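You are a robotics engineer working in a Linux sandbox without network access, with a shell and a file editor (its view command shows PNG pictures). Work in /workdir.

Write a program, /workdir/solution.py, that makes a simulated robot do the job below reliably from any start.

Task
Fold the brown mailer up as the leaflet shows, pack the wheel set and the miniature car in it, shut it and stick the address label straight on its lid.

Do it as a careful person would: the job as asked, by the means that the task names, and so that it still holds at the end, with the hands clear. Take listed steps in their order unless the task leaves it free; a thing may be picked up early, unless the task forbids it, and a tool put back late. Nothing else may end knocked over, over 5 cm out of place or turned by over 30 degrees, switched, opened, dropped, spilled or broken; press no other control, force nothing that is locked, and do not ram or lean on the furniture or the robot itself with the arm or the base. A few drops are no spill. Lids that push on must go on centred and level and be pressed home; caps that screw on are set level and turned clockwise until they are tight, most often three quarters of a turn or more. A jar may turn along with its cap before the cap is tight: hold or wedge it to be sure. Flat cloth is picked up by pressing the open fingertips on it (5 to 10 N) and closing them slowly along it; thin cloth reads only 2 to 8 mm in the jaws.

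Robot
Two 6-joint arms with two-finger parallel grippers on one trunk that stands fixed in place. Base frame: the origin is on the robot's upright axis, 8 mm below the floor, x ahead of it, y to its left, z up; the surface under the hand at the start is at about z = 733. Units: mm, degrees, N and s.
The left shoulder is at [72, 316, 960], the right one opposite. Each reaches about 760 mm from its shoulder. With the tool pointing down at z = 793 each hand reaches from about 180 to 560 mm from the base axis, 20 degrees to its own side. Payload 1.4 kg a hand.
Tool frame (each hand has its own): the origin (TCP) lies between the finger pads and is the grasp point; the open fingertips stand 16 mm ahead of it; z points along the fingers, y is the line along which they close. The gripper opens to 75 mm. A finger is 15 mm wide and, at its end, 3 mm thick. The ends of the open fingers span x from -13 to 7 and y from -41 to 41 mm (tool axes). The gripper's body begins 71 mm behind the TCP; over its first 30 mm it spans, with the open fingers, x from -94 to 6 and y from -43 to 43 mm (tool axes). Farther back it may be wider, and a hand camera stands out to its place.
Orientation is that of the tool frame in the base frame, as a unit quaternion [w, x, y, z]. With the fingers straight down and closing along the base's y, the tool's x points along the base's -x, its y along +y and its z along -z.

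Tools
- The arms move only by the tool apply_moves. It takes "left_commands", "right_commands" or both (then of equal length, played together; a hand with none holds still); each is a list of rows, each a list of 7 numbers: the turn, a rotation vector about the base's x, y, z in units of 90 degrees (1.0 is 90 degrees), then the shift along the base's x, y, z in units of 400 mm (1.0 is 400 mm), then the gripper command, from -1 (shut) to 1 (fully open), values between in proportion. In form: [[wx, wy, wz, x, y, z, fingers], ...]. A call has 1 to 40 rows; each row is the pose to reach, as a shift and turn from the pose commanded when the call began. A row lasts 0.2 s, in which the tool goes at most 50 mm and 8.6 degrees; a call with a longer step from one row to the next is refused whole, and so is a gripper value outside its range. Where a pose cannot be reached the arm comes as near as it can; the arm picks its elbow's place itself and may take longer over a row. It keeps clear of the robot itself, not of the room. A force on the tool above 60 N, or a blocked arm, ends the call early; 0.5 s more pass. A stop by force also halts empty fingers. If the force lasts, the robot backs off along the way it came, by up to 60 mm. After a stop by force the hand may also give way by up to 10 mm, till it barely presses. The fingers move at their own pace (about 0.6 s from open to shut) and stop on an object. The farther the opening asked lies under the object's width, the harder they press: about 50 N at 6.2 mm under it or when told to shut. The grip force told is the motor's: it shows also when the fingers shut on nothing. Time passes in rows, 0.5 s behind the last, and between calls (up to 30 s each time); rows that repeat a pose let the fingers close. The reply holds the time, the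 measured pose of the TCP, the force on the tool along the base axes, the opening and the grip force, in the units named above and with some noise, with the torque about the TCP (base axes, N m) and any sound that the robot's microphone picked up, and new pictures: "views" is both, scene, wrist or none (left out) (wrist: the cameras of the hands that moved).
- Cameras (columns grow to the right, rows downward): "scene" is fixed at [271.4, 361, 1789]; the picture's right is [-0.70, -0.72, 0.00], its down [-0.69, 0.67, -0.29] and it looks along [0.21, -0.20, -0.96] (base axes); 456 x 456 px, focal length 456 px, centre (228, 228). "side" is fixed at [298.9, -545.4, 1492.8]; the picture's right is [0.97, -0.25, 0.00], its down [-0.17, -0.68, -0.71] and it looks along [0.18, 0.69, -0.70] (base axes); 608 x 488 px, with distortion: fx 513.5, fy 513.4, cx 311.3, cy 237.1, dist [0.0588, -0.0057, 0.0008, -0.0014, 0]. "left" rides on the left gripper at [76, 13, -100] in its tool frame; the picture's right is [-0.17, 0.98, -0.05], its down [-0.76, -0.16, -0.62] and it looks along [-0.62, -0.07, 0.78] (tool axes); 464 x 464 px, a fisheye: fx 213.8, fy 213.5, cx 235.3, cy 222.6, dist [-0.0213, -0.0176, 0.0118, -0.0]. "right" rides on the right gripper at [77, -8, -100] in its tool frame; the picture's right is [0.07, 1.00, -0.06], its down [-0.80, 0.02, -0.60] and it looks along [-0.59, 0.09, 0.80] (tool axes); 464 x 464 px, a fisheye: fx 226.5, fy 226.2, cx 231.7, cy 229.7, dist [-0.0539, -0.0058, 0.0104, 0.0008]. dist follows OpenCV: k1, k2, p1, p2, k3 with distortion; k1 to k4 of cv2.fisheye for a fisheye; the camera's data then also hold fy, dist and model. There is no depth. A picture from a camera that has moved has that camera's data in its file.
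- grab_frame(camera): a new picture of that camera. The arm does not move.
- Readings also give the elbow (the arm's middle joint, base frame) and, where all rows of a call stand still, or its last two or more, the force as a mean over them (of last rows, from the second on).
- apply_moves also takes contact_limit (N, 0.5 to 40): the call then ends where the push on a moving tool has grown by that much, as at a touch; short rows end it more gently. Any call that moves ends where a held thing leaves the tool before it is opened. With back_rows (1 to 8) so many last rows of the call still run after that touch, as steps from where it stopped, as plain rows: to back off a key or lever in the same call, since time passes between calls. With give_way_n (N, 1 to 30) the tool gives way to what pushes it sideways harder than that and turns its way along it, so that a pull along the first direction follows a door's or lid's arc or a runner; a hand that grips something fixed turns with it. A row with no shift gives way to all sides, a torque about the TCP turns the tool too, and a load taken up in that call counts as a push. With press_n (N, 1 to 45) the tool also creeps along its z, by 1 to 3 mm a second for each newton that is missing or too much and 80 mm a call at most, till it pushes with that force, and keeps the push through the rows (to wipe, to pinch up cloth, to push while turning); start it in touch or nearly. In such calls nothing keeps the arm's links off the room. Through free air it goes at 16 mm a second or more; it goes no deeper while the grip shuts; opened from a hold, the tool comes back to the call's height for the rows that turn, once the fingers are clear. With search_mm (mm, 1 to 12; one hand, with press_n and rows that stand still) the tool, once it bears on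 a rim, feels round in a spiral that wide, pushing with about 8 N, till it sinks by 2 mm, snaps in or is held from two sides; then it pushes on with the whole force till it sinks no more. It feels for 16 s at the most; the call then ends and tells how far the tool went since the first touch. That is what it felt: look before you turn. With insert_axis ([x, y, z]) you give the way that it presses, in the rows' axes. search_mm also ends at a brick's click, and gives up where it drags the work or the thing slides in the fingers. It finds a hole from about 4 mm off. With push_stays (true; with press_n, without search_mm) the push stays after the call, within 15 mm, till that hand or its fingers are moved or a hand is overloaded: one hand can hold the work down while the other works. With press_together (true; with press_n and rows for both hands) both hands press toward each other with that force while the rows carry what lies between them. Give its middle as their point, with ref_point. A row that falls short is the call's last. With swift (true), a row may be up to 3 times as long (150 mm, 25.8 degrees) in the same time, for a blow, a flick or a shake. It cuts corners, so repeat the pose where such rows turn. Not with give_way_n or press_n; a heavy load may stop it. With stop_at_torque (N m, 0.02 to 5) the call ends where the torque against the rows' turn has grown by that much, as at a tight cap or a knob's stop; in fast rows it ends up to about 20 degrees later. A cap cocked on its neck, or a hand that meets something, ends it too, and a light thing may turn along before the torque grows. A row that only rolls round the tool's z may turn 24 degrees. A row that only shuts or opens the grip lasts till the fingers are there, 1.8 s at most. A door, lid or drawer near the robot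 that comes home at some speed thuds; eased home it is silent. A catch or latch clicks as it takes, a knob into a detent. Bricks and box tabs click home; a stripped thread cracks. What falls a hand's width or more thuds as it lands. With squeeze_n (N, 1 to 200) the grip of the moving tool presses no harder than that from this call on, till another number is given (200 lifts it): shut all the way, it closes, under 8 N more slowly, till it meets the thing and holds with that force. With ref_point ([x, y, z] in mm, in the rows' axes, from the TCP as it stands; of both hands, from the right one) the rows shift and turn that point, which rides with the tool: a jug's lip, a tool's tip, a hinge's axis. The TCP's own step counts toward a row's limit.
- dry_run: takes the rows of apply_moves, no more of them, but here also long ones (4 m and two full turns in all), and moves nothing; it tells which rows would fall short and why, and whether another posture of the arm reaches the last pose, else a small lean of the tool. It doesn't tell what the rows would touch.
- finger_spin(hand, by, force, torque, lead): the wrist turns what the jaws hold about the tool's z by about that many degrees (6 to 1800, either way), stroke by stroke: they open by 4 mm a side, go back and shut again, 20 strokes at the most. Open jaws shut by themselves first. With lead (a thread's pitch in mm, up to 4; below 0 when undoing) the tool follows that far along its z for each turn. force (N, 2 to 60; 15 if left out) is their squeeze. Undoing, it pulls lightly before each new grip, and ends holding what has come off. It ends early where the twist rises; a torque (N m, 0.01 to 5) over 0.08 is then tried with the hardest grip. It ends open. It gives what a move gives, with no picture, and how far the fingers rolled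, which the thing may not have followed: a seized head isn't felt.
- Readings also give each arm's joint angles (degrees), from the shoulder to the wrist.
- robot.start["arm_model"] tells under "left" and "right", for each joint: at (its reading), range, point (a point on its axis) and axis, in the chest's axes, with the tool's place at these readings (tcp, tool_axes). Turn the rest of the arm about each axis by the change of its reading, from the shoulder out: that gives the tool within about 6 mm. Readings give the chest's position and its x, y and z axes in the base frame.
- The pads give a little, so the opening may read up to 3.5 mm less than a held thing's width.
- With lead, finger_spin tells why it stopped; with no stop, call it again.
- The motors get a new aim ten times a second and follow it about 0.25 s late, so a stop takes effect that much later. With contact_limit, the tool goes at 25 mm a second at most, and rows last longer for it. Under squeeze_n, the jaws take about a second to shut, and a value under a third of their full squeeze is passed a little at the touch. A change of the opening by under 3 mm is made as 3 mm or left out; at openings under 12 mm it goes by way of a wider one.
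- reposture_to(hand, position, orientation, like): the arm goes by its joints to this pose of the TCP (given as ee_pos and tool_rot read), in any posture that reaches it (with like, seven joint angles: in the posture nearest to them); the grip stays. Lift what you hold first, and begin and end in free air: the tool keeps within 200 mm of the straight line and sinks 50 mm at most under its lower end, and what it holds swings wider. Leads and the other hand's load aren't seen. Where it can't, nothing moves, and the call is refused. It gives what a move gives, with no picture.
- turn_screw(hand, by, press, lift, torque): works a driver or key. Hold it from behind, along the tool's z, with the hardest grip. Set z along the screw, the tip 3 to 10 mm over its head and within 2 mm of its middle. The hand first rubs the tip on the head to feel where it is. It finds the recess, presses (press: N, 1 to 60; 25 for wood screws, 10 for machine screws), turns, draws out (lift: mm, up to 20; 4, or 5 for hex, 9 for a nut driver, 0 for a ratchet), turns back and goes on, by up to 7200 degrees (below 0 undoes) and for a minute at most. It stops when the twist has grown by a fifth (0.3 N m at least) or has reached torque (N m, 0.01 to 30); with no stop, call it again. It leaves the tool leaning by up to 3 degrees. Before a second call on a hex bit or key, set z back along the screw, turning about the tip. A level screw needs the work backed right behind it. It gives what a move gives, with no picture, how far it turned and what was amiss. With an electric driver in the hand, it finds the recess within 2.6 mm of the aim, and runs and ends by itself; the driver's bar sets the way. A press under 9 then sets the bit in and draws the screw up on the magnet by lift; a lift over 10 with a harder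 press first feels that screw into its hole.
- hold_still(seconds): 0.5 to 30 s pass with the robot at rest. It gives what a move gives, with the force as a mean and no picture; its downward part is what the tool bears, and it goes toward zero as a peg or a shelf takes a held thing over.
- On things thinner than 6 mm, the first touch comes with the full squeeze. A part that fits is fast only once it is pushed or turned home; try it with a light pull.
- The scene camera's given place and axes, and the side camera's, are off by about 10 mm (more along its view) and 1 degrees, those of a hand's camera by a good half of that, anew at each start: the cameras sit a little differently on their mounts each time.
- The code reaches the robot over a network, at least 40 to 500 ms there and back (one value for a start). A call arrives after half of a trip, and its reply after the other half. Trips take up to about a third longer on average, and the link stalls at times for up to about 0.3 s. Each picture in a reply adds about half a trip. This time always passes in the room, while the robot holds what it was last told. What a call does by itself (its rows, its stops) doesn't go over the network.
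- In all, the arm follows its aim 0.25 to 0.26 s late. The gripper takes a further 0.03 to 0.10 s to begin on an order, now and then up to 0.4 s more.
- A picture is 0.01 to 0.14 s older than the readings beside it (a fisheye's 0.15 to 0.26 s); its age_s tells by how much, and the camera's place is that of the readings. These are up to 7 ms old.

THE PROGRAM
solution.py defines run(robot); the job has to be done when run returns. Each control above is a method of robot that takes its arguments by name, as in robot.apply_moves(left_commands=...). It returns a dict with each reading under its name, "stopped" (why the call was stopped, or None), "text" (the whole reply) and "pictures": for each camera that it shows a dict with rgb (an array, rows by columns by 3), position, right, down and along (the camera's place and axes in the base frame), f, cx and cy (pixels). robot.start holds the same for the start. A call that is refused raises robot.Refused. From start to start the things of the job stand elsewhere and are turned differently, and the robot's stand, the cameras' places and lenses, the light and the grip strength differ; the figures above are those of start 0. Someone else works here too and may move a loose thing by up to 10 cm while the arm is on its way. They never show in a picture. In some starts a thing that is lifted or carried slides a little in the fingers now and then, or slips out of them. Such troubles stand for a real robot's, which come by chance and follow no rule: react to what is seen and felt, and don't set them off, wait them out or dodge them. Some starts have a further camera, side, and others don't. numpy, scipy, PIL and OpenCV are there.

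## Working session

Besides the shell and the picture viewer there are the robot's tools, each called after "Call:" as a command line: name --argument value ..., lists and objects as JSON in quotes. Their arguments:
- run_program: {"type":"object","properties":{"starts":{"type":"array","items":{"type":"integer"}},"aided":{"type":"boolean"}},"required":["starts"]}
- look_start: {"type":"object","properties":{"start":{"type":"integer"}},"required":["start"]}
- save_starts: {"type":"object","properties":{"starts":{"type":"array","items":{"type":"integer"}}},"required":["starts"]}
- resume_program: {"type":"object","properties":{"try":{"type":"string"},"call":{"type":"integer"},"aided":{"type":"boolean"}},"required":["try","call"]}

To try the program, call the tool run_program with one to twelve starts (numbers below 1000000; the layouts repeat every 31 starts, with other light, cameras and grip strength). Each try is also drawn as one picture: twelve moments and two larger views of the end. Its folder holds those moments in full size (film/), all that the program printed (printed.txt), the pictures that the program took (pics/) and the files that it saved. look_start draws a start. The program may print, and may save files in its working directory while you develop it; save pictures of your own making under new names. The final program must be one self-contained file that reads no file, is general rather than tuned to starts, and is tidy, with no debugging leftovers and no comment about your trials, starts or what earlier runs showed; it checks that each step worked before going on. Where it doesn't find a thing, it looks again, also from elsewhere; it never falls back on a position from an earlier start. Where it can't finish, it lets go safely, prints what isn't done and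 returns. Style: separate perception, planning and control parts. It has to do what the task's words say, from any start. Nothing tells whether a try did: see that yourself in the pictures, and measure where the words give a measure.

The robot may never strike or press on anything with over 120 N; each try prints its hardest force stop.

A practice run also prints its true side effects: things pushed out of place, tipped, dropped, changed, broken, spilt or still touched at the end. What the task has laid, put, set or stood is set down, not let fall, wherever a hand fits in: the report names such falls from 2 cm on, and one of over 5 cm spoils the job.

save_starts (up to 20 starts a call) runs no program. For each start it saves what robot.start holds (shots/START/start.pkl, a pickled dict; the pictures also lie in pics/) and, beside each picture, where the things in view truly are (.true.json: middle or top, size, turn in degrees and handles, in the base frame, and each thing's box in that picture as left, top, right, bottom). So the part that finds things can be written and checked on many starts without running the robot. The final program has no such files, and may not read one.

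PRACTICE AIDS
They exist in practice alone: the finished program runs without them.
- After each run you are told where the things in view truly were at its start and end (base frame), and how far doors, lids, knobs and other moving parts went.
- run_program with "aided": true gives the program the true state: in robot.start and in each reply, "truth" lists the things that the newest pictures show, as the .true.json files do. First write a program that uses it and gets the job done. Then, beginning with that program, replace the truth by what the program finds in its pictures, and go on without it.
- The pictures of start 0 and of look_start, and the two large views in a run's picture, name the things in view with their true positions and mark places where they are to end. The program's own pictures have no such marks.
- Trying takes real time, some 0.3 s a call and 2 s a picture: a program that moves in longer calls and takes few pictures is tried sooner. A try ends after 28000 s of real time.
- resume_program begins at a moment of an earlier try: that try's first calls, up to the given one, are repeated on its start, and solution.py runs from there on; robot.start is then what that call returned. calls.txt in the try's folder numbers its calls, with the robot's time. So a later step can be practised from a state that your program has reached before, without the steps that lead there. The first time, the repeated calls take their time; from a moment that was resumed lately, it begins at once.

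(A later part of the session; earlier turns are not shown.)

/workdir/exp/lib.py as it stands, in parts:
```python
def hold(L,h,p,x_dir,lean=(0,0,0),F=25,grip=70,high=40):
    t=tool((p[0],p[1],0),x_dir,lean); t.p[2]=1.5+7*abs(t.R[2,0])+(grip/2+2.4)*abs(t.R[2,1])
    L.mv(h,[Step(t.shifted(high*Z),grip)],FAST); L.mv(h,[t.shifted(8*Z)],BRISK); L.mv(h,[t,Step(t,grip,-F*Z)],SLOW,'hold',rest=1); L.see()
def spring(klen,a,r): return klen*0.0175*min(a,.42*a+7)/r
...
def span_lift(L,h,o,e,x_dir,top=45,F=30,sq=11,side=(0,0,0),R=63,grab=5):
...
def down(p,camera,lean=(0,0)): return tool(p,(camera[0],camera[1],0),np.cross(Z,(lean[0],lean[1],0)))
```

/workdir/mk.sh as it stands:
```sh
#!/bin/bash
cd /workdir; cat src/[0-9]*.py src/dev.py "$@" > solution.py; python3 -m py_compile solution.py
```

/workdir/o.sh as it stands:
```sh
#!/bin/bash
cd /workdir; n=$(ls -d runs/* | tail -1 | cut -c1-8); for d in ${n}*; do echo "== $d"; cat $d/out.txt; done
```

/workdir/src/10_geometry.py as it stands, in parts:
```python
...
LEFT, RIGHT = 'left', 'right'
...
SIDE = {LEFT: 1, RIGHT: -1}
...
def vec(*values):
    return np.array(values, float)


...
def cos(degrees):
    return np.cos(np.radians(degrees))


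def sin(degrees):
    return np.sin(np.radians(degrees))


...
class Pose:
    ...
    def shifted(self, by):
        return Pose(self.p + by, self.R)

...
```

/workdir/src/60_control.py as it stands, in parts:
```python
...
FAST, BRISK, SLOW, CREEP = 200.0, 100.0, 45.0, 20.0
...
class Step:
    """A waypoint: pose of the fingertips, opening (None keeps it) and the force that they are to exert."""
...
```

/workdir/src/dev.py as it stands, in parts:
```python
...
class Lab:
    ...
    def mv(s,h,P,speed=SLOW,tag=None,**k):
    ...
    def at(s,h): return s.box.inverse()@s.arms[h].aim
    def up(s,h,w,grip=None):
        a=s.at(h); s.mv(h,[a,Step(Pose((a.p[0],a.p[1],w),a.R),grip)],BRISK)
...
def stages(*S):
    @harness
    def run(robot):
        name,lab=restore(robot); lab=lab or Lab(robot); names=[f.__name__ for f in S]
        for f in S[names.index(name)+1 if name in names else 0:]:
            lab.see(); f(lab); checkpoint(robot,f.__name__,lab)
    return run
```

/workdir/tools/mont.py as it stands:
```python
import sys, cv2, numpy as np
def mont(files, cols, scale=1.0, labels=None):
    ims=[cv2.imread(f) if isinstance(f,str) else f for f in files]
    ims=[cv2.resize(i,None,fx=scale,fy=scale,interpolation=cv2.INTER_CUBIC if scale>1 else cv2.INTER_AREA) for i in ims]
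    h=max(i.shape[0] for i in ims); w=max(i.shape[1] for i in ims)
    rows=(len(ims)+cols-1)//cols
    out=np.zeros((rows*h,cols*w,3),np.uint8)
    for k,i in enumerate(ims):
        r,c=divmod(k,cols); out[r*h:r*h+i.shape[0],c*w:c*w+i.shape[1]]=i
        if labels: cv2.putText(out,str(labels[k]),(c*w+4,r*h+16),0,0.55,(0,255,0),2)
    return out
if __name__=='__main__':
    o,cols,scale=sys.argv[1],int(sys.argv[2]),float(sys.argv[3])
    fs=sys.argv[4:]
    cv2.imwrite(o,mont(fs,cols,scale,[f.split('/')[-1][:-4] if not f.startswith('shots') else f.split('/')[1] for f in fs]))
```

Call:
resume_program --try "027_start8" --call 32 --aided true

```text
start 8: the program ran to its end; ended at 153 s after 29 calls; force stops 0; side effects: none; picture: runs/036_start8/film.png
truly, at the start (base frame, mm): brown mailer middle [442.0, -12.0, 719.0], turned -100.0 degrees; wheel set middle [705.0, 207.0, 727.0], turned -59.0 degrees; brown mailer inside top [446.0, -13.0, 721.0], turned -100.0 degrees; miniature car middle [430.0, 376.0, 728.0], turned 141.0 degrees; address label middle [439.0, -373.0, 793.0], turned -86.0 degrees; brown mailer left front ear middle [378.0, 109.0, 719.0], turned to -0.0 degrees (shut 90.0, open 0.0); brown mailer right front ear middle [341.0, -105.0, 719.0], turned to -0.0 degrees (shut 90.0, open 0.0); brown mailer left inner wall middle [474.0, 174.0, 719.0], turned to 0.0 degrees (shut 90.0, open 0.0); brown mailer left wall top middle [469.0, 140.0, 719.0], turned to 0.0 degrees (shut 90.0, open 0.0); brown mailer left outer wall middle [463.0, 106.0, 719.0], turned to -0.0 degrees (shut 90.0, open 0.0); brown mailer right wall top middle [416.0, -165.0, 719.0], turned to 0.0 degrees (shut 90.0, open 0.0); brown mailer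 right outer wall middle [422.0, -131.0, 719.0], turned to -0.0 degrees (shut 90.0, open 0.0); brown mailer right inner wall middle [410.0, -199.0, 719.0], turned to 0.0 degrees (shut 90.0, open 0.0); brown mailer front wall middle [359.0, 2.0, 719.0], turned to 0.0 degrees (shut 90.0, open 0.0); brown mailer right back ear middle [506.0, -134.0, 719.0], turned to 0.0 degrees (shut 90.0, open 0.0); brown mailer left back ear middle [543.0, 80.0, 719.0], turned to 0.0 degrees (shut 90.0, open 0.0)
truly, at the end (base frame, mm): brown mailer middle [417.0, -4.0, 719.0], turned -89.0 degrees; wheel set middle [705.0, 207.0, 727.0], turned -59.0 degrees; brown mailer inside top [421.0, -4.0, 721.0], turned -89.0 degrees; miniature car middle [430.0, 376.0, 728.0], turned 141.0 degrees; address label middle [439.0, -373.0, 793.0], turned -86.0 degrees; brown mailer front wall middle [359.0, -5.0, 750.0], turned to 81.3 degrees (shut 90.0, open 0.0); brown mailer left front ear middle [357.0, 104.0, 749.0], turned to -0.9 degrees (shut 90.0, open 0.0); brown mailer lid middle [495.0, -3.0, 832.0], turned to 0.5 degrees (shut 90.0, open 0.0); brown mailer back wall middle [477.0, -3.0, 750.0], turned to 77.1 degrees (shut 90.0, open 0.0); brown mailer left outer wall middle [415.0, 116.0, 720.0], turned to 0.6 degrees (shut 90.0, open 0.0); brown mailer left lid wing middle [494.0, 97.0, 832.0], turned to 0.4 degrees (shut 90.0, open 0.0); brown mailer left back ear middle [476.0, 105.0, 749.0], turned to -1.1 degrees (shut 90.0, open 0.0); brown mailer right front ear middle [360.0, -113.0, 749.0], turned to -0.9 degrees (shut 90.0, open 0.0); brown mailer left wall top middle [414.0, 151.0, 720.0], turned to -0.0 degrees (shut 90.0, open 0.0); brown mailer tuck flap middle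 [519.0, -3.0, 907.0], turned to -14.6 degrees (shut 90.0, open 0.0); brown mailer left inner wall middle [414.0, 185.0, 721.0], turned to 0.0 degrees (shut 90.0, open 0.0)
truly, parts that move: brown mailer left front ear turns from 90 (shut) to 0 (open) degrees: -0 at the start, -14.2 to -0 on the way, -0.9 at the end; brown mailer right front ear turns from 90 (shut) to 0 (open) degrees: -0 at the start, -14.2 to -0 on the way, -0.9 at the end; brown mailer left inner wall turns from 90 (shut) to 0 (open) degrees: 0 at the start, 0 to 0 on the way, 0 at the end; brown mailer left wall top turns from 90 (shut) to 0 (open) degrees: 0 at the start, 0 to 0 on the way, -0 at the end; brown mailer left outer wall turns from 90 (shut) to 0 (open) degrees: -0 at the start, -0.5 to 0.7 on the way, 0.6 at the end; brown mailer right wall top turns from 90 (shut) to 0 (open) degrees: 0 at the start, 0 to 0.2 on the way, 0.1 at the end; brown mailer right outer wall turns from 90 (shut) to 0 (open) degrees: -0 at the start, -0 to -0 on the way, -0 at the end; brown mailer right inner wall turns from 90 (shut) to 0 (open) degrees: 0 at the start, 0 to 0 on the way, 0 at the end
```

```bash
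cd /workdir && ./o.sh
```

```text
== runs/036_start8
resumed back 027_start8 0.30
#37 hold r [-10 -46   3] e[0 0 0] F[  1   1 -28] w0 box [394, -3, 719] -1 t0 B=75 F=16 lid=1 flap=-14
#38 130 l [-20  25  35] e[ 0 -2 -1] F[ 1 -2 -2] w0 box [394, -3, 719] -1 t0 B=130 F=16 lid=1 flap=-14
#39 160 l [-21  18  29] e[-1  5 10] F[ 0 -5 -8] w0 box [394, -3, 719] -1 t0 B=141 F=16 lid=1 flap=-14 lbe=-13 rbe=-13
#41 released l [-20  81  40] e[0 0 1] F[-1 -1 -1] w0 box [394, -3, 719] -1 t0 B=81 F=16 lid=1 flap=-14 lbe=-1 rbe=-1
== checkpoint back2 call 42 t=108
#48 hold l [-53  20   2] e[-3  2 -1] F[  0  -1 -27] w0 box [394, -3, 719] -1 t0 B=81 F=16 lid=1 lbe=-1 rbe=-1
#50 90 r [ 46 -63  42] e[ 1 -6 -3] F[-2  5 -1] w0 box [394, -3, 719] -1 t0 B=81 F=82 lid=1 lbe=-1
#51 162 r [ 45 -20  28] e[ 0 -9 11] F[ 2  6 -9] w0 box [394, -3, 719] -1 t0 B=81 F=142 lbe=-1 lfe=-14 rbe=-1 rfe=-14
#52 released r [ 45 -80  39] e[0 0 0] F[-1  0  0] w0 box [394, -3, 719] -1 t0 B=81 F=81 lid=1 lbe=-1
== checkpoint front call 54 t=140
#57 pinch l [-30 -58  32] e[0 0 2] F[-1  2 -2] w2 box [394, -2, 720] 0 t0 B=80 F=82 lbe=-1
#58 turned l [-26 -60  33] e[ 4 -2  3] F[-3 -1  0] w2 box [417, -4, 720] -89 t0 B=77 F=83 lbe=-1
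#60 off l [-30 -59  88] e[ 0 -1 -2] F[1 1 2] w35 box [417, -4, 719] -89 t0 B=77 F=81 flap=-15 lbe=-1
== checkpoint turn_a call 60 t=152
```

```bash
cd /workdir && grep -h -E "pressed|155|160|150|released" runs/01[6-9]*/out.txt runs/02[0-6]*/out.txt | cut -c1-170 | head -40
```

```text
#33 released l [  1 286  16] e[1 0 0] F[0 0 0] w0 box [395, 3, 720] -2 t0 F=16
#44 a 150 r [-2 -8 17] e[ -2   5 -10] F[ 1  1 -1] w0 box [394, -4, 719] -1 t0 
#47 pressed r [ -6 -11   1] e[-6 -7 -2] F[  1   2 -14] w0 box [394, -4, 719] -1 t0 
#49 rel 150 r [ -1 -14  24] e[-1 -1 -3] F[-1 -1  0] w0 box [394, -4, 719] -1 t0 
#53 released r [ -1 -81  40] e[-1  1 -1] F[ 0 -2  0] w0 box [394, -4, 719] -1 t0 
#55 released r [  1 -29  79] e[ 1 -1 -1] F[-2 -1  1] w0 box [394, -4, 719] -1 t0 
#57 released r [  0 -30  77] e[ 0 -1 -3] F[2 2 1] w0 box [394, -4, 719] -1 t0 
#59 released r [ -1 -30  77] e[-1 -1 -3] F[2 2 1] w0 box [394, -4, 719] -1 t0 
#61 released r [  0 -30  77] e[ 0 -1 -3] F[0 1 0] w0 box [394, -4, 719] -1 t0 
#26 a 160 r [ -6 -11   5] e[ -6  -2 -14] F[ 3  3 -1] w0 box [394, -3, 719] -1 t0 F=47
#28 pressed r [ -4 -11   3] e[-4 -7  0] F[  0   1 -15] w0 box [394, -3, 719] -1 t0 F=47
#30 rel 150 r [ -1 -14  24] e[-1 -1 -3] F[-2 -2  0] w0 box [394, -3, 719] -1 t0 F=47
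#34 released r [ -1 -80  39] e[-1  1 -2] F[ 0 -2  1] w0 box [394, -3, 719] -1 t0 F=47
#36 released r [  0 -31  78] e[ 0 -3 -2] F[-1  1  1] w0 box [394, -3, 719] -1 t0 F=47
#38 released r [  1 -29  79] e[ 1 -1 -1] F[-3 -2  0] w0 box [394, -3, 719] -1 t0 F=40
#40 released r [  0 -30  78] e[ 0 -1 -2] F[1 1 1] w0 box [394, -3, 719] -1 t0 F=36
#42 released r [  0 -28  78] e[ 0  0 -2] F[0 0 0] w0 box [394, -3, 719] -1 t0 F=16
#32 pressed l [ 2 -5 21] e[ 2 -9 18] F[  1   0 -15] w0 box [394, -3, 719] -1 t0 B=160 flap=22 lbe=-68 rbe=-68
#34 released l [-1 74 46] e[-1  0  0] F[1 0 0] w0 box [394, -3, 719] -1 t0 B=89 flap=22 lbe=-36 rbe=-36
#29 155 r [ 20 -22  28] e[ 0 -7  6] F[ 3  7 -9] w0 box [394, -3, 719] -1 t0 F=140 lfe=-12 rfe=-12
#30 pressed r [ 22 -18  26] e[ 2 -6  9] F[ -1   5 -16] w0 box [394, -3, 719] -1 t0 F=146 lfe=-24 rfe=-24
#37 150 l [ 2  8 41] e[ 2 -4 14] F[ 1 -4 -9] w0 box [394, -3, 719] -1 t0 B=138 F=150 lid=-8 flap=17 lbe=-5 lfe=-34 rbe=-5 rfe=-34
#38 160 l [ 3  6 38] e[ 3 -2 18] F[  3  -6 -11] w0 box [394, -3, 719] -1 t0 B=141 F=150 lid=-13 flap=17 lbe=-10 lfe=-36 rbe=-10 rfe=-36
#40 released l [ 1 86 51] e[ 1 -3 14] F[ 0  0 -3] w0 box [394, -3, 719] -1 t0 B=60 F=150 flap=17 lbe=-1 lfe=-37 rbe=-1 rfe=-37
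#41 released r [ 20 -73  42] e[ 0  0 -1] F[ 0 -1  0] w0 box [394, -3, 722] -1 t2 B=62 F=90 flap=17 lbe=-1 lfe=-18 rbe=-1 rfe=-18
#29 released r [ 19 -91  28] e[-1  1  0] F[ 0 -1  0] w0 box [394, -3, 719] -1 t0 F=63
#32 released r [ 19 -93  29] e[-1 -1  1] F[ 1 -1 -1] w0 box [394, -3, 719] -1 t0 F=73
#35 released r [ 20 -93  27] e[ 0 -1 -1] F[ 1 -1 -1] w0 box [394, -3, 719] -1 t0 F=74
#40 released r [ 17 -93  28] e[-3 -1  0] F[ 2  0 -1] w0 box [394, -3, 719] -1 t0 F=74
#36 160 l [ 1 36 33] e[ 1 24 15] F[  0  -9 -13] w0 box [394, -3, 719] -1 t0 B=20 F=150 lid=151 flap=-20 lfe=-33 lW=-49 rfe=-33 rW=-49
#37 released l [ 2 79 42] e[ 2 -3  7] F[ 0  0 -2] w0 box [394, -3, 719] -1 t0 B=4 F=150 lid=132 flap=-3 lfe=-33 lW=-24 rfe=-33 rW=-24
#38 released r [ 20 -74  43] e[0 0 0] F[-1  0  0] w0 box [394, -3, 722] -1 t2 B=7 F=89 lid=132 flap=-3 lfe=-16 lW=-24 rfe=-16 rW=-24
#55 ear 150 l [-121  -51   20] e[-64 -23   0] F[ 15   4 -17] w0 box [426, 1, 720] -88 t0 B=5 F=101 lfe=15 rfe=-17
#60 ear 150 l [-48  41  31] e[ 9 12 11] F[ 1  0 -1] w0 box [430, 0, 719] -91 t0 B=5 F=89 lid=85 lW=-24 rfe=-17
#36 hop l [ 2 82 49] e[ 2 -7 12] F[ 0  0 -2] w0 box [394, -3, 719] -1 t0 F=150 lid=128 flap=22 lfe=-34 rfe=-34
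#37 100 l [ 1 57 47] e[1 7 2] F[ 1 -7 -4] w0 box [394, -3, 719] -1 t0 B=20 F=150 lid=137 flap=21 lfe=-35 lW=-4 rfe=-35 rW=-4
#38 148 l [ 1 55 40] e[ 1 38 13] F[  2 -11 -14] w0 box [394, -3, 719] -1 t0 B=17 F=150 lid=142 flap=11 lfe=-35 lW=-16 rfe=-35 rW=-16
#39 160 l [ 1 54 36] e[ 1 42 18] F[  1 -11 -17] w0 box [394, -3, 719] -1 t0 B=16 F=151 lid=146 flap=5 lfe=-38 lW=-26 rfe=-38 rW=-26
#40 released l [ 0 81 42] e[ 0 -2  7] F[ 1  0 -2] w0 box [394, -3, 719] -1 t0 B=3 F=151 lid=130 flap=14 lfe=-39 lW=-11 rfe=-39 rW=-11
#41 released r [ 20 -73  41] e[ 0  1 -2] F[-1  0  0] w0 box [394, -3, 721] -1 t2 B=5 F=90 lid=130 flap=14 lfe=-20 lW=-11 rfe=-20 rW=-11
```

```bash
cd /workdir && cat > exp/e20.py <<'E'
def turn_a(L): pass
def ear(L,h,e):
    g=-SIDE[h]; P=vec(85*g,55*e,16)
    def S(a,r=38,f=1,w=0):
        n=vec(g*sin(a),e*cos(a),0); lean=(g*np.interp(a,[0,60,150],[30,25,10]),np.interp(a,[0,90,150],[5,-20,-30])) if e>0 else (g*15,np.interp(a,[0,90,150],[-30,-10,5]))
        return Step(down(P+r*vec(g*cos(a),-e*sin(a),0)+n*(1.5+7*abs(n[0])+2.4*abs(n[1]))+w*Z,(-g,-.27),lean),0,-n*f*spring(57,max(a,0),r))
    L.mv(h,[S(0,100,w=60),S(-50,70,w=60)],FAST); L.mv(h,[S(-50,50)],BRISK)
    L.mv(h,[S(a) for a in range(-45,91,15)],SLOW,'ear 90')
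    L.mv(h,[S(a) for a in range(105,166,15)],SLOW,'ear 165',rest=25)
    L.mv(h,[S(a,f=0) for a in range(150,89,-15)],SLOW,'back'); L.mv(h,[S(90,f=0,w=60)],BRISK,'off')
def ears_l(L):
    L.mv(LEFT,[down((-150,-70,100),(0,-1),(-15,-15))],FAST)
    L.mv(RIGHT,[down((190,-30,100),(0,-1),(30,-10))],FAST)
    hold(L,RIGHT,(70,-10),(0,-1,0),np.cross(Z,(35,-20,0)),grip=0,F=22,high=40)
    ear(L,LEFT,1); ear(L,LEFT,-1); L.robot.grab_frame(camera='side')
def upright(L):
    h=LEFT; T=lambda v,w: down((-45,v,w),(1,-.3),(-15,-10))
    L.mv(h,[T(-85,80)],FAST); L.mv(h,[T(-85,45),T(-53,45)],BRISK,'front',rest=2); L.mv(h,[T(-85,45),T(-85,80)],BRISK,'off')
    T=lambda u,v,w: down((u,v,w),(0,-1),(-50,-10))
    L.mv(h,[T(-150,0,200),T(-120,150,200),T(-50,150,200)],FAST); L.mv(h,[T(-50,20,195)],BRISK,'back',rest=2); L.mv(h,[T(-50,130,200),T(-150,130,200),T(-190,0,150)],FAST,'off')
def side_lift(L,h):
    g=-SIDE[h]; span_lift(L,h,(158.1*g,-8,0),(g,0,0),(0,-1,0),42,R=62,side=np.cross(Z,(0,-22,0)))
run=stages(turn_a,ears_l,upright,lift_l,roll_l)
E
./mk.sh exp/lib.py exp/e17.py exp/e20.py
```

```text
(no output)
```

Call:
resume_program --try "036_start8" --call 60 --aided true

```text
start 8: the program ran to its end; ended at 260 s after 41 calls; force stops 0; side effects: swap box is still touched; swap box left inner is still touched; picture: runs/037_start8/film.png
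truly, at the start (base frame, mm): brown mailer middle [442.0, -12.0, 719.0], turned -100.0 degrees; wheel set middle [705.0, 207.0, 727.0], turned -59.0 degrees; brown mailer inside top [446.0, -13.0, 721.0], turned -100.0 degrees; miniature car middle [430.0, 376.0, 728.0], turned 141.0 degrees; address label middle [439.0, -373.0, 793.0], turned -86.0 degrees; brown mailer left front ear middle [378.0, 109.0, 719.0], turned to -0.0 degrees (shut 90.0, open 0.0); brown mailer right front ear middle [341.0, -105.0, 719.0], turned to -0.0 degrees (shut 90.0, open 0.0); brown mailer left inner wall middle [474.0, 174.0, 719.0], turned to 0.0 degrees (shut 90.0, open 0.0); brown mailer left wall top middle [469.0, 140.0, 719.0], turned to 0.0 degrees (shut 90.0, open 0.0); brown mailer left outer wall middle [463.0, 106.0, 719.0], turned to -0.0 degrees (shut 90.0, open 0.0); brown mailer right wall top middle [416.0, -165.0, 719.0], turned to 0.0 degrees (shut 90.0, open 0.0); brown mailer right outer wall middle [422.0, -131.0, 719.0], turned to -0.0 degrees (shut 90.0, open 0.0); brown mailer right inner wall middle [410.0, -199.0, 719.0], turned to 0.0 degrees (shut 90.0, open 0.0); brown mailer front wall middle [359.0, 2.0, 719.0], turned to 0.0 degrees (shut 90.0, open 0.0); brown mailer right back ear middle [506.0, -134.0, 719.0], turned to 0.0 degrees (shut 90.0, open 0.0); brown mailer left back ear middle [543.0, 80.0, 719.0], turned to 0.0 degrees (shut 90.0, open 0.0)
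truly, at the end (base frame, mm): brown mailer middle [417.0, -4.0, 719.0], turned -89.0 degrees; wheel set middle [705.0, 207.0, 727.0], turned -59.0 degrees; brown mailer inside top [421.0, -4.0, 721.0], turned -89.0 degrees; miniature car middle [430.0, 376.0, 728.0], turned 141.0 degrees; address label middle [439.0, -373.0, 793.0], turned -86.0 degrees; brown mailer left inner wall middle [416.0, 63.0, 765.0], turned to 116.2 degrees (shut 90.0, open 0.0); brown mailer left outer wall middle [416.0, 85.0, 751.0], turned to 89.2 degrees (shut 90.0, open 0.0); brown mailer left wall top middle [416.0, 84.0, 786.0], turned to 25.7 degrees (shut 90.0, open 0.0); brown mailer left front ear middle [381.0, 80.0, 753.0], turned to 90.0 degrees (shut 90.0, open 0.0); brown mailer right outer wall middle [419.0, -124.0, 720.0], turned to 0.0 degrees (shut 90.0, open 0.0); brown mailer right front ear middle [360.0, -113.0, 749.0], turned to -0.9 degrees (shut 90.0, open 0.0); brown mailer left back ear middle [459.0, 82.0, 756.0], turned to 89.1 degrees (shut 90.0, open 0.0); brown mailer right wall top middle [419.0, -159.0, 720.0], turned to 0.1 degrees (shut 90.0, open 0.0); brown mailer front wall middle [359.0, -5.0, 750.0], turned to 81.4 degrees (shut 90.0, open 0.0); brown mailer right back ear middle [484.0, -111.0, 747.0], turned to -1.1 degrees (shut 90.0, open 0.0); brown mailer back wall middle [483.0, -3.0, 749.0], turned to 67.0 degrees (shut 90.0, open 0.0)
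truly, parts that move: brown mailer left front ear turns from 90 (shut) to 0 (open) degrees: -0 at the start, -14.2 to 172 on the way, 90 at the end; brown mailer right front ear turns from 90 (shut) to 0 (open) degrees: -0 at the start, -14.2 to -0 on the way, -0.9 at the end; brown mailer left inner wall turns from 90 (shut) to 0 (open) degrees: 0 at the start, 0 to 128.4 on the way, 116.2 at the end; brown mailer left wall top turns from 90 (shut) to 0 (open) degrees: 0 at the start, -0.4 to 45 on the way, 25.7 at the end; brown mailer left outer wall turns from 90 (shut) to 0 (open) degrees: -0 at the start, -0.5 to 91.3 on the way, 89.2 at the end; brown mailer right wall top turns from 90 (shut) to 0 (open) degrees: 0 at the start, 0 to 0.1 on the way, 0.1 at the end; brown mailer right outer wall turns from 90 (shut) to 0 (open) degrees: -0 at the start, -0 to -0 on the way, 0 at the end; brown mailer right inner wall turns from 90 (shut) to 0 (open) degrees: 0 at the start, 0 to 0 on the way, -0 at the end
```

```bash
cd /workdir && ./o.sh
```

```text
== runs/037_start8
resumed turn_a 036_start8 0.30
#65 hold r [ 72 -13   5] e[ 2 -3 -1] F[ -1   0 -24] w0 box [417, -4, 719] -89 t0 B=77 F=81 rbe=-1
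#68 ear 90 l [-94  17  15] e[ 0  0 -1] F[ 2 -2  0] w0 box [417, -4, 719] -89 t0 F=81 lbe=87 rbe=-1
#69 ear 165 l [-46  51  26] e[ 3 11 10] F[ 2  2 -1] w0 box [417, -4, 719] -89 t0 B=68 F=81 lbe=164 rbe=-1
#70 back l [-93  17  17] e[0 0 1] F[0 1 0] w0 box [417, -4, 719] -89 t0 F=81 lbe=92 rbe=-1
#71 off l [-94  17  76] e[0 0 0] F[0 0 2] w0 box [417, -4, 719] -89 t0 F=81 lbe=92 rbe=-1
#74 ear 90 l [-97 -24  14] e[-3 -7 -2] F[2 1 0] w0 box [417, -4, 719] -89 t0 F=88 lbe=92 lfe=82 rbe=-1
#75 ear 165 l [-52 -48  13] e[-2 -8 -3] F[-1 -2  0] w0 box [417, -4, 719] -89 t0 B=67 F=71 lbe=92 lfe=172 rbe=-1
#76 back l [-94 -18  15] e[ 0 -1 -1] F[-1 -2  2] w0 box [417, -4, 719] -89 t0 F=71 lbe=92 lfe=101 rbe=-1
#77 off l [-93 -16  75] e[ 1  1 -1] F[0 0 2] w0 box [417, -4, 719] -89 t0 B=67 F=71 lbe=92 lfe=101 rbe=-1
== checkpoint ears_l call 77 t=204
#80 front l [-44 -59  47] e[ 1 -6  2] F[ 2  3 -4] w0 box [417, -4, 719] -89 t0 B=67 F=93 lbe=92 lfe=101 rbe=-1
#81 off l [-45 -84  79] e[ 0  1 -1] F[0 1 1] w0 box [417, -4, 719] -89 t0 B=67 F=81 lbe=92 lfe=101 rbe=-1
#83 back l [-50  19 193] e[ 0 -1 -2] F[-1 -2  0] w0 box [417, -4, 719] -89 t0 B=67 F=81 flap=-16 rbe=-1
#84 off l [-190   -1  149] e[ 0 -1 -1] F[ 0 -3  1] w0 box [417, -4, 719] -89 t0 B=67 F=81 lfe=101 rbe=-1
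== checkpoint upright call 84 t=219
#87 shut l [-188  -10    1] e[-3 -2 -2] F[  1   1 -12] w68 box [417, -4, 719] -89 t0 B=67 F=81 lfe=101 rbe=-1
#88 rolled l [-180  -12   22] e[-2 -4 -3] F[  9   2 -32] w65 box [417, -4, 719] -89 t0 F=81 lbe=102 lfe=101 lT=2 lI=40 rbe=-1
#91 off l [-194   -8   55] e[ 0  0 -1] F[0 0 0] w75 box [417, -4, 719] -89 t0 B=67 F=81 lfe=101 lI=13 rbe=-1
== checkpoint lift_l call 91 t=235
#93 under l [-217   -5    3] e[-5  0 -1] F[3 2 0] w0 box [417, -4, 719] -89 t0 B=67 F=81 lfe=101 lI=12 rbe=-1
#94 up1 l [-201   -4   21] e[-6  1 -3] F[ 1  1 -1] w0 box [417, -4, 719] -89 t0 B=67 F=81 lfe=101 lO=3 lT=5 lI=24 rbe=-1
#95 up l [-100   -5  105] e[0 0 2] F[2 1 0] w0 box [417, -4, 719] -89 t0 F=81 lbe=96 lfe=101 lO=72 lT=8 lI=28 rbe=-1
#96 roll l [-77  -4  31] e[-1  1  3] F[ 0  1 -4] w42 box [417, -4, 719] -89 t0 F=81 lbe=94 lfe=97 lO=91 lT=11 lI=123 rbe=-1
#97 lean 30 l [-76  -5  31] e[0 0 8] F[ 4  3 -6] w32 box [417, -4, 719] -89 t0 F=81 lbe=90 lfe=92 lO=90 lT=14 lI=128 rbe=-1
#98 lean 15 l [-77  -4  30] e[ 3  1 12] F[ 3  3 -8] w26 box [417, -4, 719] -89 t0 F=81 lbe=90 lfe=91 lO=90 lT=26 lI=124 rbe=-1
#99 lean 0 l [-78  -4  31] e[ 8  1 16] F[ 1  2 -6] w24 box [417, -4, 719] -89 t0 B=67 F=81 lbe=90 lfe=90 lO=90 lT=32 lI=121 rbe=-1
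#100 shut l [-83  -4  30] e[ 3  1 15] F[ 2  3 -6] w14 box [417, -4, 719] -89 t0 F=81 lbe=90 lfe=90 lO=90 lT=45 lI=124 rbe=-1
#101 open l [-75  -1  31] e[10  4 11] F[ 0  1 -2] w40 box [417, -4, 719] -89 t0 B=67 F=81 lbe=89 lfe=90 lO=89 lT=26 lI=116 rbe=-1
== checkpoint roll_l call 101 t=260
```

```bash
cd /workdir && cat > exp/e21.py <<'E'
def upright2(L):
    h=LEFT; T=lambda u,v,w: down((u,v,w),(0,-1),(-60,-10))
    L.mv(h,[T(-170,60,190),T(-120,160,180),T(-55,150,172)],FAST); L.mv(h,[T(-55,80,190),T(-55,15,190)],BRISK,'back',rest=2); L.mv(h,[T(-55,110,190),T(-150,130,200),T(-190,0,150)],FAST,'off')
run=stages(upright,upright2,lift_l,roll_l)
E
./mk.sh exp/lib.py exp/e17.py exp/e20.py exp/e21.py
```

```text
(no output)
```

Call:
resume_program --try "037_start8" --call 84 --aided true

```text
start 8: the program ran to its end; ended at 267 s after 20 calls; force stops 0; side effects: swap box is still touched; swap box left inner is still touched; picture: runs/038_start8/film.png
truly, at the start (base frame, mm): brown mailer middle [442.0, -12.0, 719.0], turned -100.0 degrees; wheel set middle [705.0, 207.0, 727.0], turned -59.0 degrees; brown mailer inside top [446.0, -13.0, 721.0], turned -100.0 degrees; miniature car middle [430.0, 376.0, 728.0], turned 141.0 degrees; address label middle [439.0, -373.0, 793.0], turned -86.0 degrees; brown mailer left front ear middle [378.0, 109.0, 719.0], turned to -0.0 degrees (shut 90.0, open 0.0); brown mailer right front ear middle [341.0, -105.0, 719.0], turned to -0.0 degrees (shut 90.0, open 0.0); brown mailer left inner wall middle [474.0, 174.0, 719.0], turned to 0.0 degrees (shut 90.0, open 0.0); brown mailer left wall top middle [469.0, 140.0, 719.0], turned to 0.0 degrees (shut 90.0, open 0.0); brown mailer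 left outer wall middle [463.0, 106.0, 719.0], turned to -0.0 degrees (shut 90.0, open 0.0); brown mailer right wall top middle [416.0, -165.0, 719.0], turned to 0.0 degrees (shut 90.0, open 0.0); brown mailer right outer wall middle [422.0, -131.0, 719.0], turned to -0.0 degrees (shut 90.0, open 0.0); brown mailer right inner wall middle [410.0, -199.0, 719.0], turned to 0.0 degrees (shut 90.0, open 0.0); brown mailer front wall middle [359.0, 2.0, 719.0], turned to 0.0 degrees (shut 90.0, open 0.0); brown mailer right back ear middle [506.0, -134.0, 719.0], turned to 0.0 degrees (shut 90.0, open 0.0); brown mailer left back ear middle [543.0, 80.0, 719.0], turned to 0.0 degrees (shut 90.0, open 0.0)
truly, at the end (base frame, mm): brown mailer middle [417.0, -4.0, 719.0], turned -89.0 degrees; wheel set middle [705.0, 207.0, 727.0], turned -59.0 degrees; brown mailer inside top [421.0, -4.0, 721.0], turned -89.0 degrees; miniature car middle [430.0, 376.0, 728.0], turned 141.0 degrees; address label middle [439.0, -373.0, 793.0], turned -86.0 degrees; brown mailer left outer wall middle [415.0, 85.0, 751.0], turned to 89.2 degrees (shut 90.0, open 0.0); brown mailer left inner wall middle [416.0, 68.0, 759.0], turned to 112.2 degrees (shut 90.0, open 0.0); brown mailer left front ear middle [381.0, 81.0, 753.0], turned to 89.7 degrees (shut 90.0, open 0.0); brown mailer left wall top middle [415.0, 83.0, 785.0], turned to 43.7 degrees (shut 90.0, open 0.0); brown mailer left back ear middle [451.0, 82.0, 753.0], turned to 89.3 degrees (shut 90.0, open 0.0); brown mailer right outer wall middle [419.0, -124.0, 719.0], turned to 0.0 degrees (shut 90.0, open 0.0); brown mailer right front ear middle [360.0, -113.0, 749.0], turned to -0.9 degrees (shut 90.0, open 0.0);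 brown mailer right wall top middle [419.0, -159.0, 720.0], turned to 0.1 degrees (shut 90.0, open 0.0); brown mailer right back ear middle [478.0, -111.0, 749.0], turned to -1.1 degrees (shut 90.0, open 0.0); brown mailer front wall middle [359.0, -5.0, 750.0], turned to 81.4 degrees (shut 90.0, open 0.0); brown mailer back wall middle [476.0, -3.0, 751.0], turned to 79.7 degrees (shut 90.0, open 0.0)
truly, parts that move: brown mailer left front ear turns from 90 (shut) to 0 (open) degrees: -0 at the start, -0.9 to 172 on the way, 89.7 at the end; brown mailer right front ear turns from 90 (shut) to 0 (open) degrees: -0 at the start, -0.9 to -0 on the way, -0.9 at the end; brown mailer left inner wall turns from 90 (shut) to 0 (open) degrees: 0 at the start, 0 to 133.3 on the way, 112.2 at the end; brown mailer left wall top turns from 90 (shut) to 0 (open) degrees: 0 at the start, -2.2 to 56.9 on the way, 43.7 at the end; brown mailer left outer wall turns from 90 (shut) to 0 (open) degrees: -0 at the start, -0 to 91.2 on the way, 89.2 at the end; brown mailer right wall top turns from 90 (shut) to 0 (open) degrees: 0 at the start, 0 to 0.1 on the way, 0.1 at the end; brown mailer right outer wall turns from 90 (shut) to 0 (open) degrees: -0 at the start, -0 to -0 on the way, 0 at the end; brown mailer right inner wall turns from 90 (shut) to 0 (open) degrees: 0 at the start, 0 to 0 on the way, -0 at the end
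```

```bash
cd /workdir && ./o.sh
```

```text
== runs/038_start8
resumed upright 037_start8 0.20
#86 back l [-58  29 185] e[-3 14 -5] F[ 1 -6  3] w0 box [417, -4, 720] -89 t0 B=93 F=81 lid=13 flap=-4 rbe=-1 rW=-23
#87 off l [-190    3  149] e[ 0  3 -1] F[ 0 -2  1] w0 box [417, -4, 719] -89 t0 B=82 F=81 lid=1 rbe=-1 rW=-8
== checkpoint upright2 call 87 t=227
#90 shut l [-188  -13    1] e[-3 -5 -2] F[  1   1 -11] w68 box [417, -4, 719] -89 t0 B=82 F=81 lfe=101 rbe=-1
#91 rolled l [-182  -13   21] e[-5 -5 -4] F[  9   6 -33] w62 box [417, -4, 719] -89 t0 B=80 F=81 lbe=89 lfe=101 lT=2 lI=39 rbe=-1
#94 off l [-195  -10   55] e[-1 -2 -1] F[0 0 1] w75 box [417, -4, 719] -89 t0 B=79 F=81 lfe=101 lT=-2 lI=12 rbe=-1
== checkpoint lift_l call 94 t=243
#96 under l [-219   -4    2] e[-7  1 -2] F[ 2  1 -2] w0 box [417, -4, 719] -89 t0 B=79 F=81 lT=-2 lI=10 rbe=-1 rW=-8
#97 up1 l [-205   -2   20] e[-11   3  -4] F[ 3  1 -2] w0 box [417, -4, 719] -89 t0 B=79 F=81 lO=1 lT=5 lI=24 rbe=-1 rW=-8
#98 up l [-101   -3  104] e[0 2 1] F[1 0 1] w0 box [417, -4, 719] -89 t0 F=81 lbe=88 lfe=101 lO=72 lT=8 lI=28 rbe=-1
#99 roll l [-78  -3  30] e[-2  2  3] F[ 0  1 -4] w42 box [417, -4, 719] -89 t0 F=81 lbe=96 lfe=97 lO=91 lT=12 lI=124 rbe=-1
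#100 lean 30 l [-76  -3  31] e[-1  2  7] F[ 3  3 -5] w30 box [417, -4, 719] -89 t0 F=81 lbe=90 lfe=90 lO=90 lT=13 lI=133 rbe=-1
#101 lean 15 l [-80  -3  27] e[0 2 9] F[ 1  3 -3] w20 box [417, -4, 719] -89 t0 B=79 F=81 lbe=90 lfe=90 lO=90 lT=33 lI=128 rbe=-1
#102 lean 0 l [-84  -2  24] e[1 3 9] F[ 0  1 -2] w13 box [417, -4, 719] -89 t0 B=80 F=81 lbe=90 lfe=90 lO=90 lT=49 lI=124 rbe=-1
#103 shut l [-86  -3  23] e[0 2 8] F[ 0  1 -2] w8 box [417, -4, 719] -89 t0 B=80 F=82 lbe=90 lfe=90 lO=90 lT=57 lI=122 rbe=-1
#104 open l [-83  -3  24] e[2 2 4] F[0 0 0] w40 box [417, -4, 719] -89 t0 B=80 F=81 lbe=89 lfe=90 lO=89 lT=44 lI=112 rbe=-1
== checkpoint roll_l call 104 t=267
```

```bash
cd /workdir
cat > exp/e22.py <<'E'
def ears_r(L):
    L.mv(LEFT,[down((-190,-10,90),(0,-1),(0,-22))],FAST); side_lift(L,LEFT)
    hold(L,LEFT,(-125,-12),(0,-1,0),np.cross(Z,(0,-22,0)),grip=44,F=28,high=40)
    L.up(RIGHT,80); ear(L,RIGHT,1); ear(L,RIGHT,-1)
def draw_pose(h,th,F=0,dw=0,grip=None,ph=35.5):
    g=-SIDE[h]; v=53.5+64.5*cos(th+ph); return Step(down((g*82,0,64.5*sin(th+ph)+2+dw),(-g,0),(g*35,0)),min(75,2*v-2) if grip is None else grip,(0,0,-F))
def draw(L):
    h=RIGHT; D=lambda *a,**k: draw_pose(h,*a,**k)
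    L.mv(h,[Step(down((130,-20,110),(-1,0),(35,0)),75),D(69,dw=25)],FAST); L.mv(h,[D(69),D(69,6)],SLOW,'on',rest=2,views='both')
    for th in (80,90): L.mv(h,[D(th-5,6),D(th,6)],CREEP,'th %d'%th,rest=3)
    L.robot.grab_frame(camera='side')
    L.mv(h,[D(90,dw=30)],SLOW,'off',rest=3)
run=stages(ears_l,ears_r,draw)
E
./mk.sh exp/lib.py exp/e17.py exp/e20.py exp/e22.py
```

```text
(no output)
```

Call:
resume_program --try "037_start8" --call 77 --aided true

```text
start 8: the program ran to its end; ended at 281 s after 30 calls; force stops 0; side effects: swap box left side is still touched; swap box left front ear is still touched; picture: runs/039_start8/film.png
truly, at the start (base frame, mm): brown mailer middle [442.0, -12.0, 719.0], turned -100.0 degrees; wheel set middle [705.0, 207.0, 727.0], turned -59.0 degrees; brown mailer inside top [446.0, -13.0, 721.0], turned -100.0 degrees; miniature car middle [430.0, 376.0, 728.0], turned 141.0 degrees; address label middle [439.0, -373.0, 793.0], turned -86.0 degrees; brown mailer left front ear middle [378.0, 109.0, 719.0], turned to -0.0 degrees (shut 90.0, open 0.0); brown mailer right front ear middle [341.0, -105.0, 719.0], turned to -0.0 degrees (shut 90.0, open 0.0); brown mailer left inner wall middle [474.0, 174.0, 719.0], turned to 0.0 degrees (shut 90.0, open 0.0); brown mailer left wall top middle [469.0, 140.0, 719.0], turned to 0.0 degrees (shut 90.0, open 0.0); brown mailer left outer wall middle [463.0, 106.0, 719.0], turned to -0.0 degrees (shut 90.0, open 0.0); brown mailer right wall top middle [416.0, -165.0, 719.0], turned to 0.0 degrees (shut 90.0, open 0.0); brown mailer right outer wall middle [422.0, -131.0, 719.0], turned to -0.0 degrees (shut 90.0, open 0.0); brown mailer right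 inner wall middle [410.0, -199.0, 719.0], turned to 0.0 degrees (shut 90.0, open 0.0); brown mailer front wall middle [359.0, 2.0, 719.0], turned to 0.0 degrees (shut 90.0, open 0.0); brown mailer right back ear middle [506.0, -134.0, 719.0], turned to 0.0 degrees (shut 90.0, open 0.0); brown mailer left back ear middle [543.0, 80.0, 719.0], turned to 0.0 degrees (shut 90.0, open 0.0)
truly, at the end (base frame, mm): brown mailer middle [417.0, -4.0, 720.0], turned -89.0 degrees; wheel set middle [705.0, 207.0, 727.0], turned -59.0 degrees; brown mailer inside top [421.0, -4.0, 721.0], turned -89.0 degrees; miniature car middle [430.0, 376.0, 728.0], turned 141.0 degrees; address label middle [439.0, -373.0, 793.0], turned -86.0 degrees; brown mailer left outer wall middle [415.0, 116.0, 719.0], turned to -0.0 degrees (shut 90.0, open 0.0); brown mailer left wall top middle [415.0, 151.0, 719.0], turned to 0.4 degrees (shut 90.0, open 0.0); brown mailer left front ear middle [377.0, 74.0, 754.0], turned to 106.8 degrees (shut 90.0, open 0.0); brown mailer left inner wall middle [414.0, 184.0, 727.0], turned to 13.4 degrees (shut 90.0, open 0.0); brown mailer right front ear middle [380.0, -85.0, 754.0], turned to 100.7 degrees (shut 90.0, open 0.0); brown mailer right back ear middle [453.0, -86.0, 753.0], turned to 96.8 degrees (shut 90.0, open 0.0); brown mailer left back ear middle [450.0, 79.0, 753.0], turned to 95.5 degrees (shut 90.0, open 0.0); brown mailer right lid wing middle [489.0, -103.0, 833.0], turned to -0.1 degrees (shut 90.0, open 0.0); brown mailer right outer wall middle [419.0, -124.0, 720.0], turned to 0.0 degrees (shut 90.0, open 0.0); brown mailer right wall top middle [419.0, -159.0, 720.0], turned to 0.1 degrees (shut 90.0, open 0.0); brown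 mailer lid middle [487.0, -3.0, 833.0], turned to -0.2 degrees (shut 90.0, open 0.0)
truly, parts that move: brown mailer left front ear turns from 90 (shut) to 0 (open) degrees: -0 at the start, -0.9 to 172 on the way, 106.8 at the end; brown mailer right front ear turns from 90 (shut) to 0 (open) degrees: -0 at the start, -0.9 to 172 on the way, 100.7 at the end; brown mailer left inner wall turns from 90 (shut) to 0 (open) degrees: 0 at the start, 0 to 40.4 on the way, 13.4 at the end; brown mailer left wall top turns from 90 (shut) to 0 (open) degrees: 0 at the start, -0.2 to 0.5 on the way, 0.4 at the end; brown mailer left outer wall turns from 90 (shut) to 0 (open) degrees: -0 at the start, -0.1 to 0.6 on the way, -0 at the end; brown mailer right wall top turns from 90 (shut) to 0 (open) degrees: 0 at the start, 0 to 0.1 on the way, 0.1 at the end; brown mailer right outer wall turns from 90 (shut) to 0 (open) degrees: -0 at the start, -0 to -0 on the way, 0 at the end; brown mailer right inner wall turns from 90 (shut) to 0 (open) degrees: 0 at the start, 0 to 0 on the way, -0 at the end
```

```bash
cd /workdir && ./o.sh; ls runs/039_start8/pics
```

```text
== runs/039_start8
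resumed ears_l 037_start8 0.40
#81 shut l [-190  -12    1] e[-5 -4 -2] F[  2   0 -14] w68 box [417, -4, 719] -89 t0 B=67 F=71 lfe=101 rbe=-1
#82 rolled l [-181  -14   21] e[-4 -6 -4] F[  6   1 -32] w63 box [417, -4, 719] -89 t0 F=71 lbe=98 lfe=101 lI=40 rbe=-1
#85 off l [-196   -8   54] e[-2  0 -2] F[1 0 0] w74 box [417, -4, 719] -89 t0 B=67 F=71 lfe=101 lI=13 rbe=-1
#88 hold l [-127  -19   -2] e[-2 -7 -6] F[  0   0 -29] w44 box [417, -4, 719] -89 t0 F=71 lbe=96 lfe=104 lI=13 rbe=-1
#92 ear 90 r [94 17 14] e[ 0  0 -2] F[ 0 -1  1] w0 box [417, -4, 720] -89 t0 lbe=96 lfe=104 lI=13 rbe=89
#93 ear 165 r [47 51 24] e[-3 11  8] F[ 0  1 -1] w0 box [417, -4, 720] -89 t0 B=67 F=71 lbe=96 lfe=104 lI=13 rbe=166
#94 back r [93 18 16] e[-1  1  0] F[0 2 0] w0 box [417, -4, 720] -89 t0 B=66 lbe=96 lfe=104 lI=13 rbe=95
#95 off r [94 18 73] e[ 0  1 -3] F[1 1 2] w0 box [417, -4, 720] -89 t0 B=66 lbe=96 lfe=104 lI=13 rbe=95
#98 ear 90 r [ 95 -24  15] e[ 1 -7 -1] F[-2  1  0] w0 box [417, -4, 720] -89 t0 F=80 lbe=96 lfe=108 lI=13 rbe=95 rfe=88
#99 ear 165 r [ 52 -47  13] e[ 3 -7 -3] F[ 0 -2  1] w0 box [417, -4, 720] -89 t0 B=66 F=74 lbe=96 lfe=105 lI=13 rbe=95 rfe=172
#100 back r [ 92 -19  14] e[-2 -2 -2] F[ 1 -2  0] w0 box [417, -4, 720] -89 t0 F=74 lbe=96 lfe=105 lI=13 rbe=95 rfe=101
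#101 off r [ 94 -17  73] e[ 0  0 -3] F[1 3 0] w0 box [417, -4, 720] -89 t0 F=74 lbe=96 lfe=105 lI=13 rbe=95 rfe=101
== checkpoint ears_r call 101 t=270
#103 on r [83 -1 63] e[ 1 -1 -2] F[ 0  0 -6] w75 box [417, -4, 719] -89 t0 F=74 lbe=96 lfe=105 lI=13 rbe=96 rfe=101
#104 th 80 r [83 -3 57] e[ 1 -3 -4] F[ 0  1 -6] w49 box [417, -4, 720] -89 t0 F=76 lbe=96 lfe=106 lI=13 rbe=98 rfe=103
#105 th 90 r [ 93 -14  30] e[ 11 -14 -25] F[ 0  0 -1] w30 box [417, -4, 720] -89 t0 F=77 lbe=96 lfe=107 lI=13 rbe=97 rfe=101
#107 off r [82 -1 82] e[ 0 -1 -2] F[0 1 0] w30 box [417, -4, 720] -89 t0 lbe=96 lfe=107 lI=13 rbe=97 rfe=101
== checkpoint draw call 107 t=281
141_right.json
141_right.png
141_scene.json
141_scene.png
144_side.json
144_side.png
```

```bash
cd /workdir && python3 tools/mont.py v/a.png 2 1.3 runs/039_start8/pics/141_right.png runs/039_start8/pics/144_side.png
```

```text
(no output)
```

View /workdir/v/a.png

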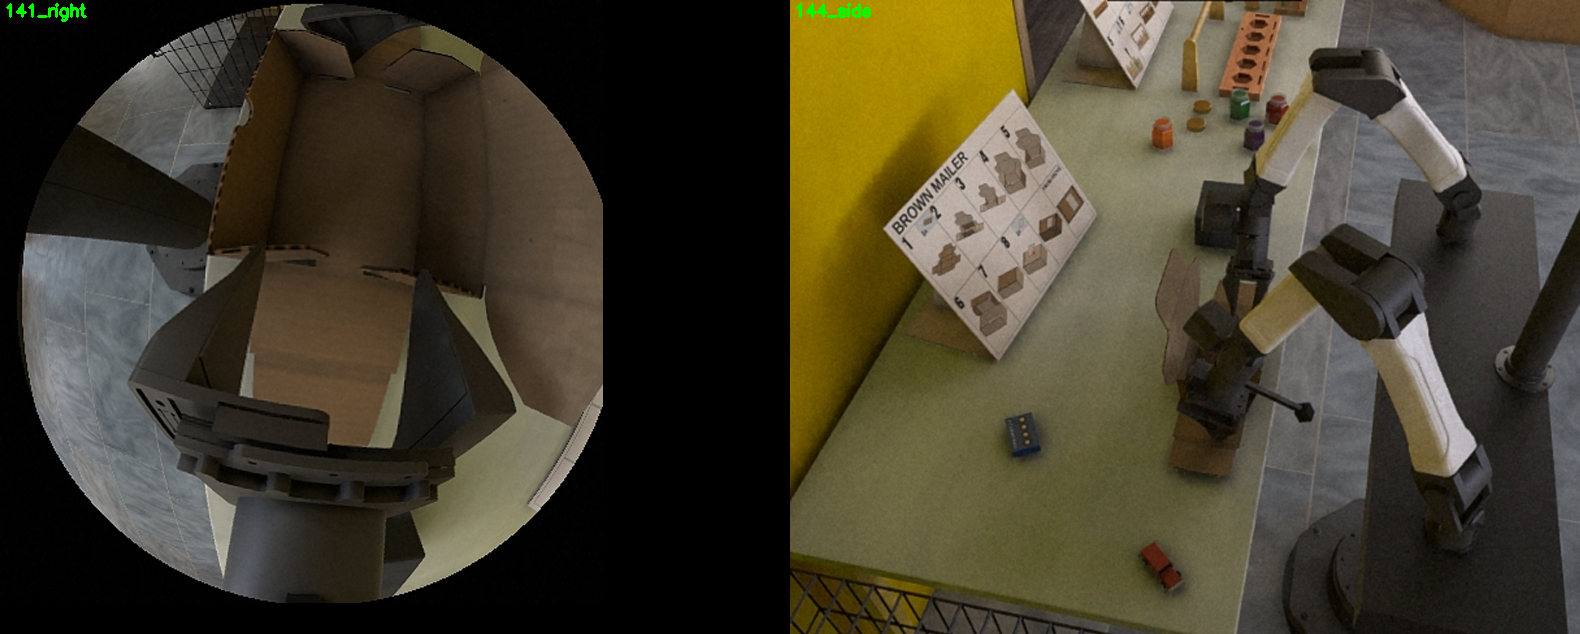

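```bash
cd /workdir && cat > exp/e23.py <<'E'
def draw_pose(h,th,F=0,dw=0,grip=None,ph=35.5):
    g=-SIDE[h]; v=53.5+64.5*cos(th+ph); return Step(down((g*64,0,64.5*sin(th+ph)+5+dw),(-g,0),(g*44,0)),min(75,2*v-2) if grip is None else grip,(0,0,-F))
def draw(L):
    a=L.at(LEFT); L.mv(LEFT,[a,a.shifted(8*Z),a.shifted((-40,0,40)),a.shifted((-100,0,60))],BRISK)
    h=RIGHT; D=lambda *a,**k: draw_pose(h,*a,**k)
    L.mv(h,[Step(down((130,-20,110),(-1,0),(35,0)),75),D(69,dw=25)],FAST); L.mv(h,[D(69),D(69,6)],SLOW,'on',rest=2)
    for th in (80,88,96): L.mv(h,[D(th-4,6),D(th,6)],CREEP,'th %d'%th,rest=3)
    L.robot.grab_frame(camera='right')
    L.mv(h,[D(90,dw=30)],SLOW,'off',rest=3)
run=stages(ears_r,draw)
E
./mk.sh exp/lib.py exp/e17.py exp/e20.py exp/e22.py exp/e23.py
```

```text
(no output)
```

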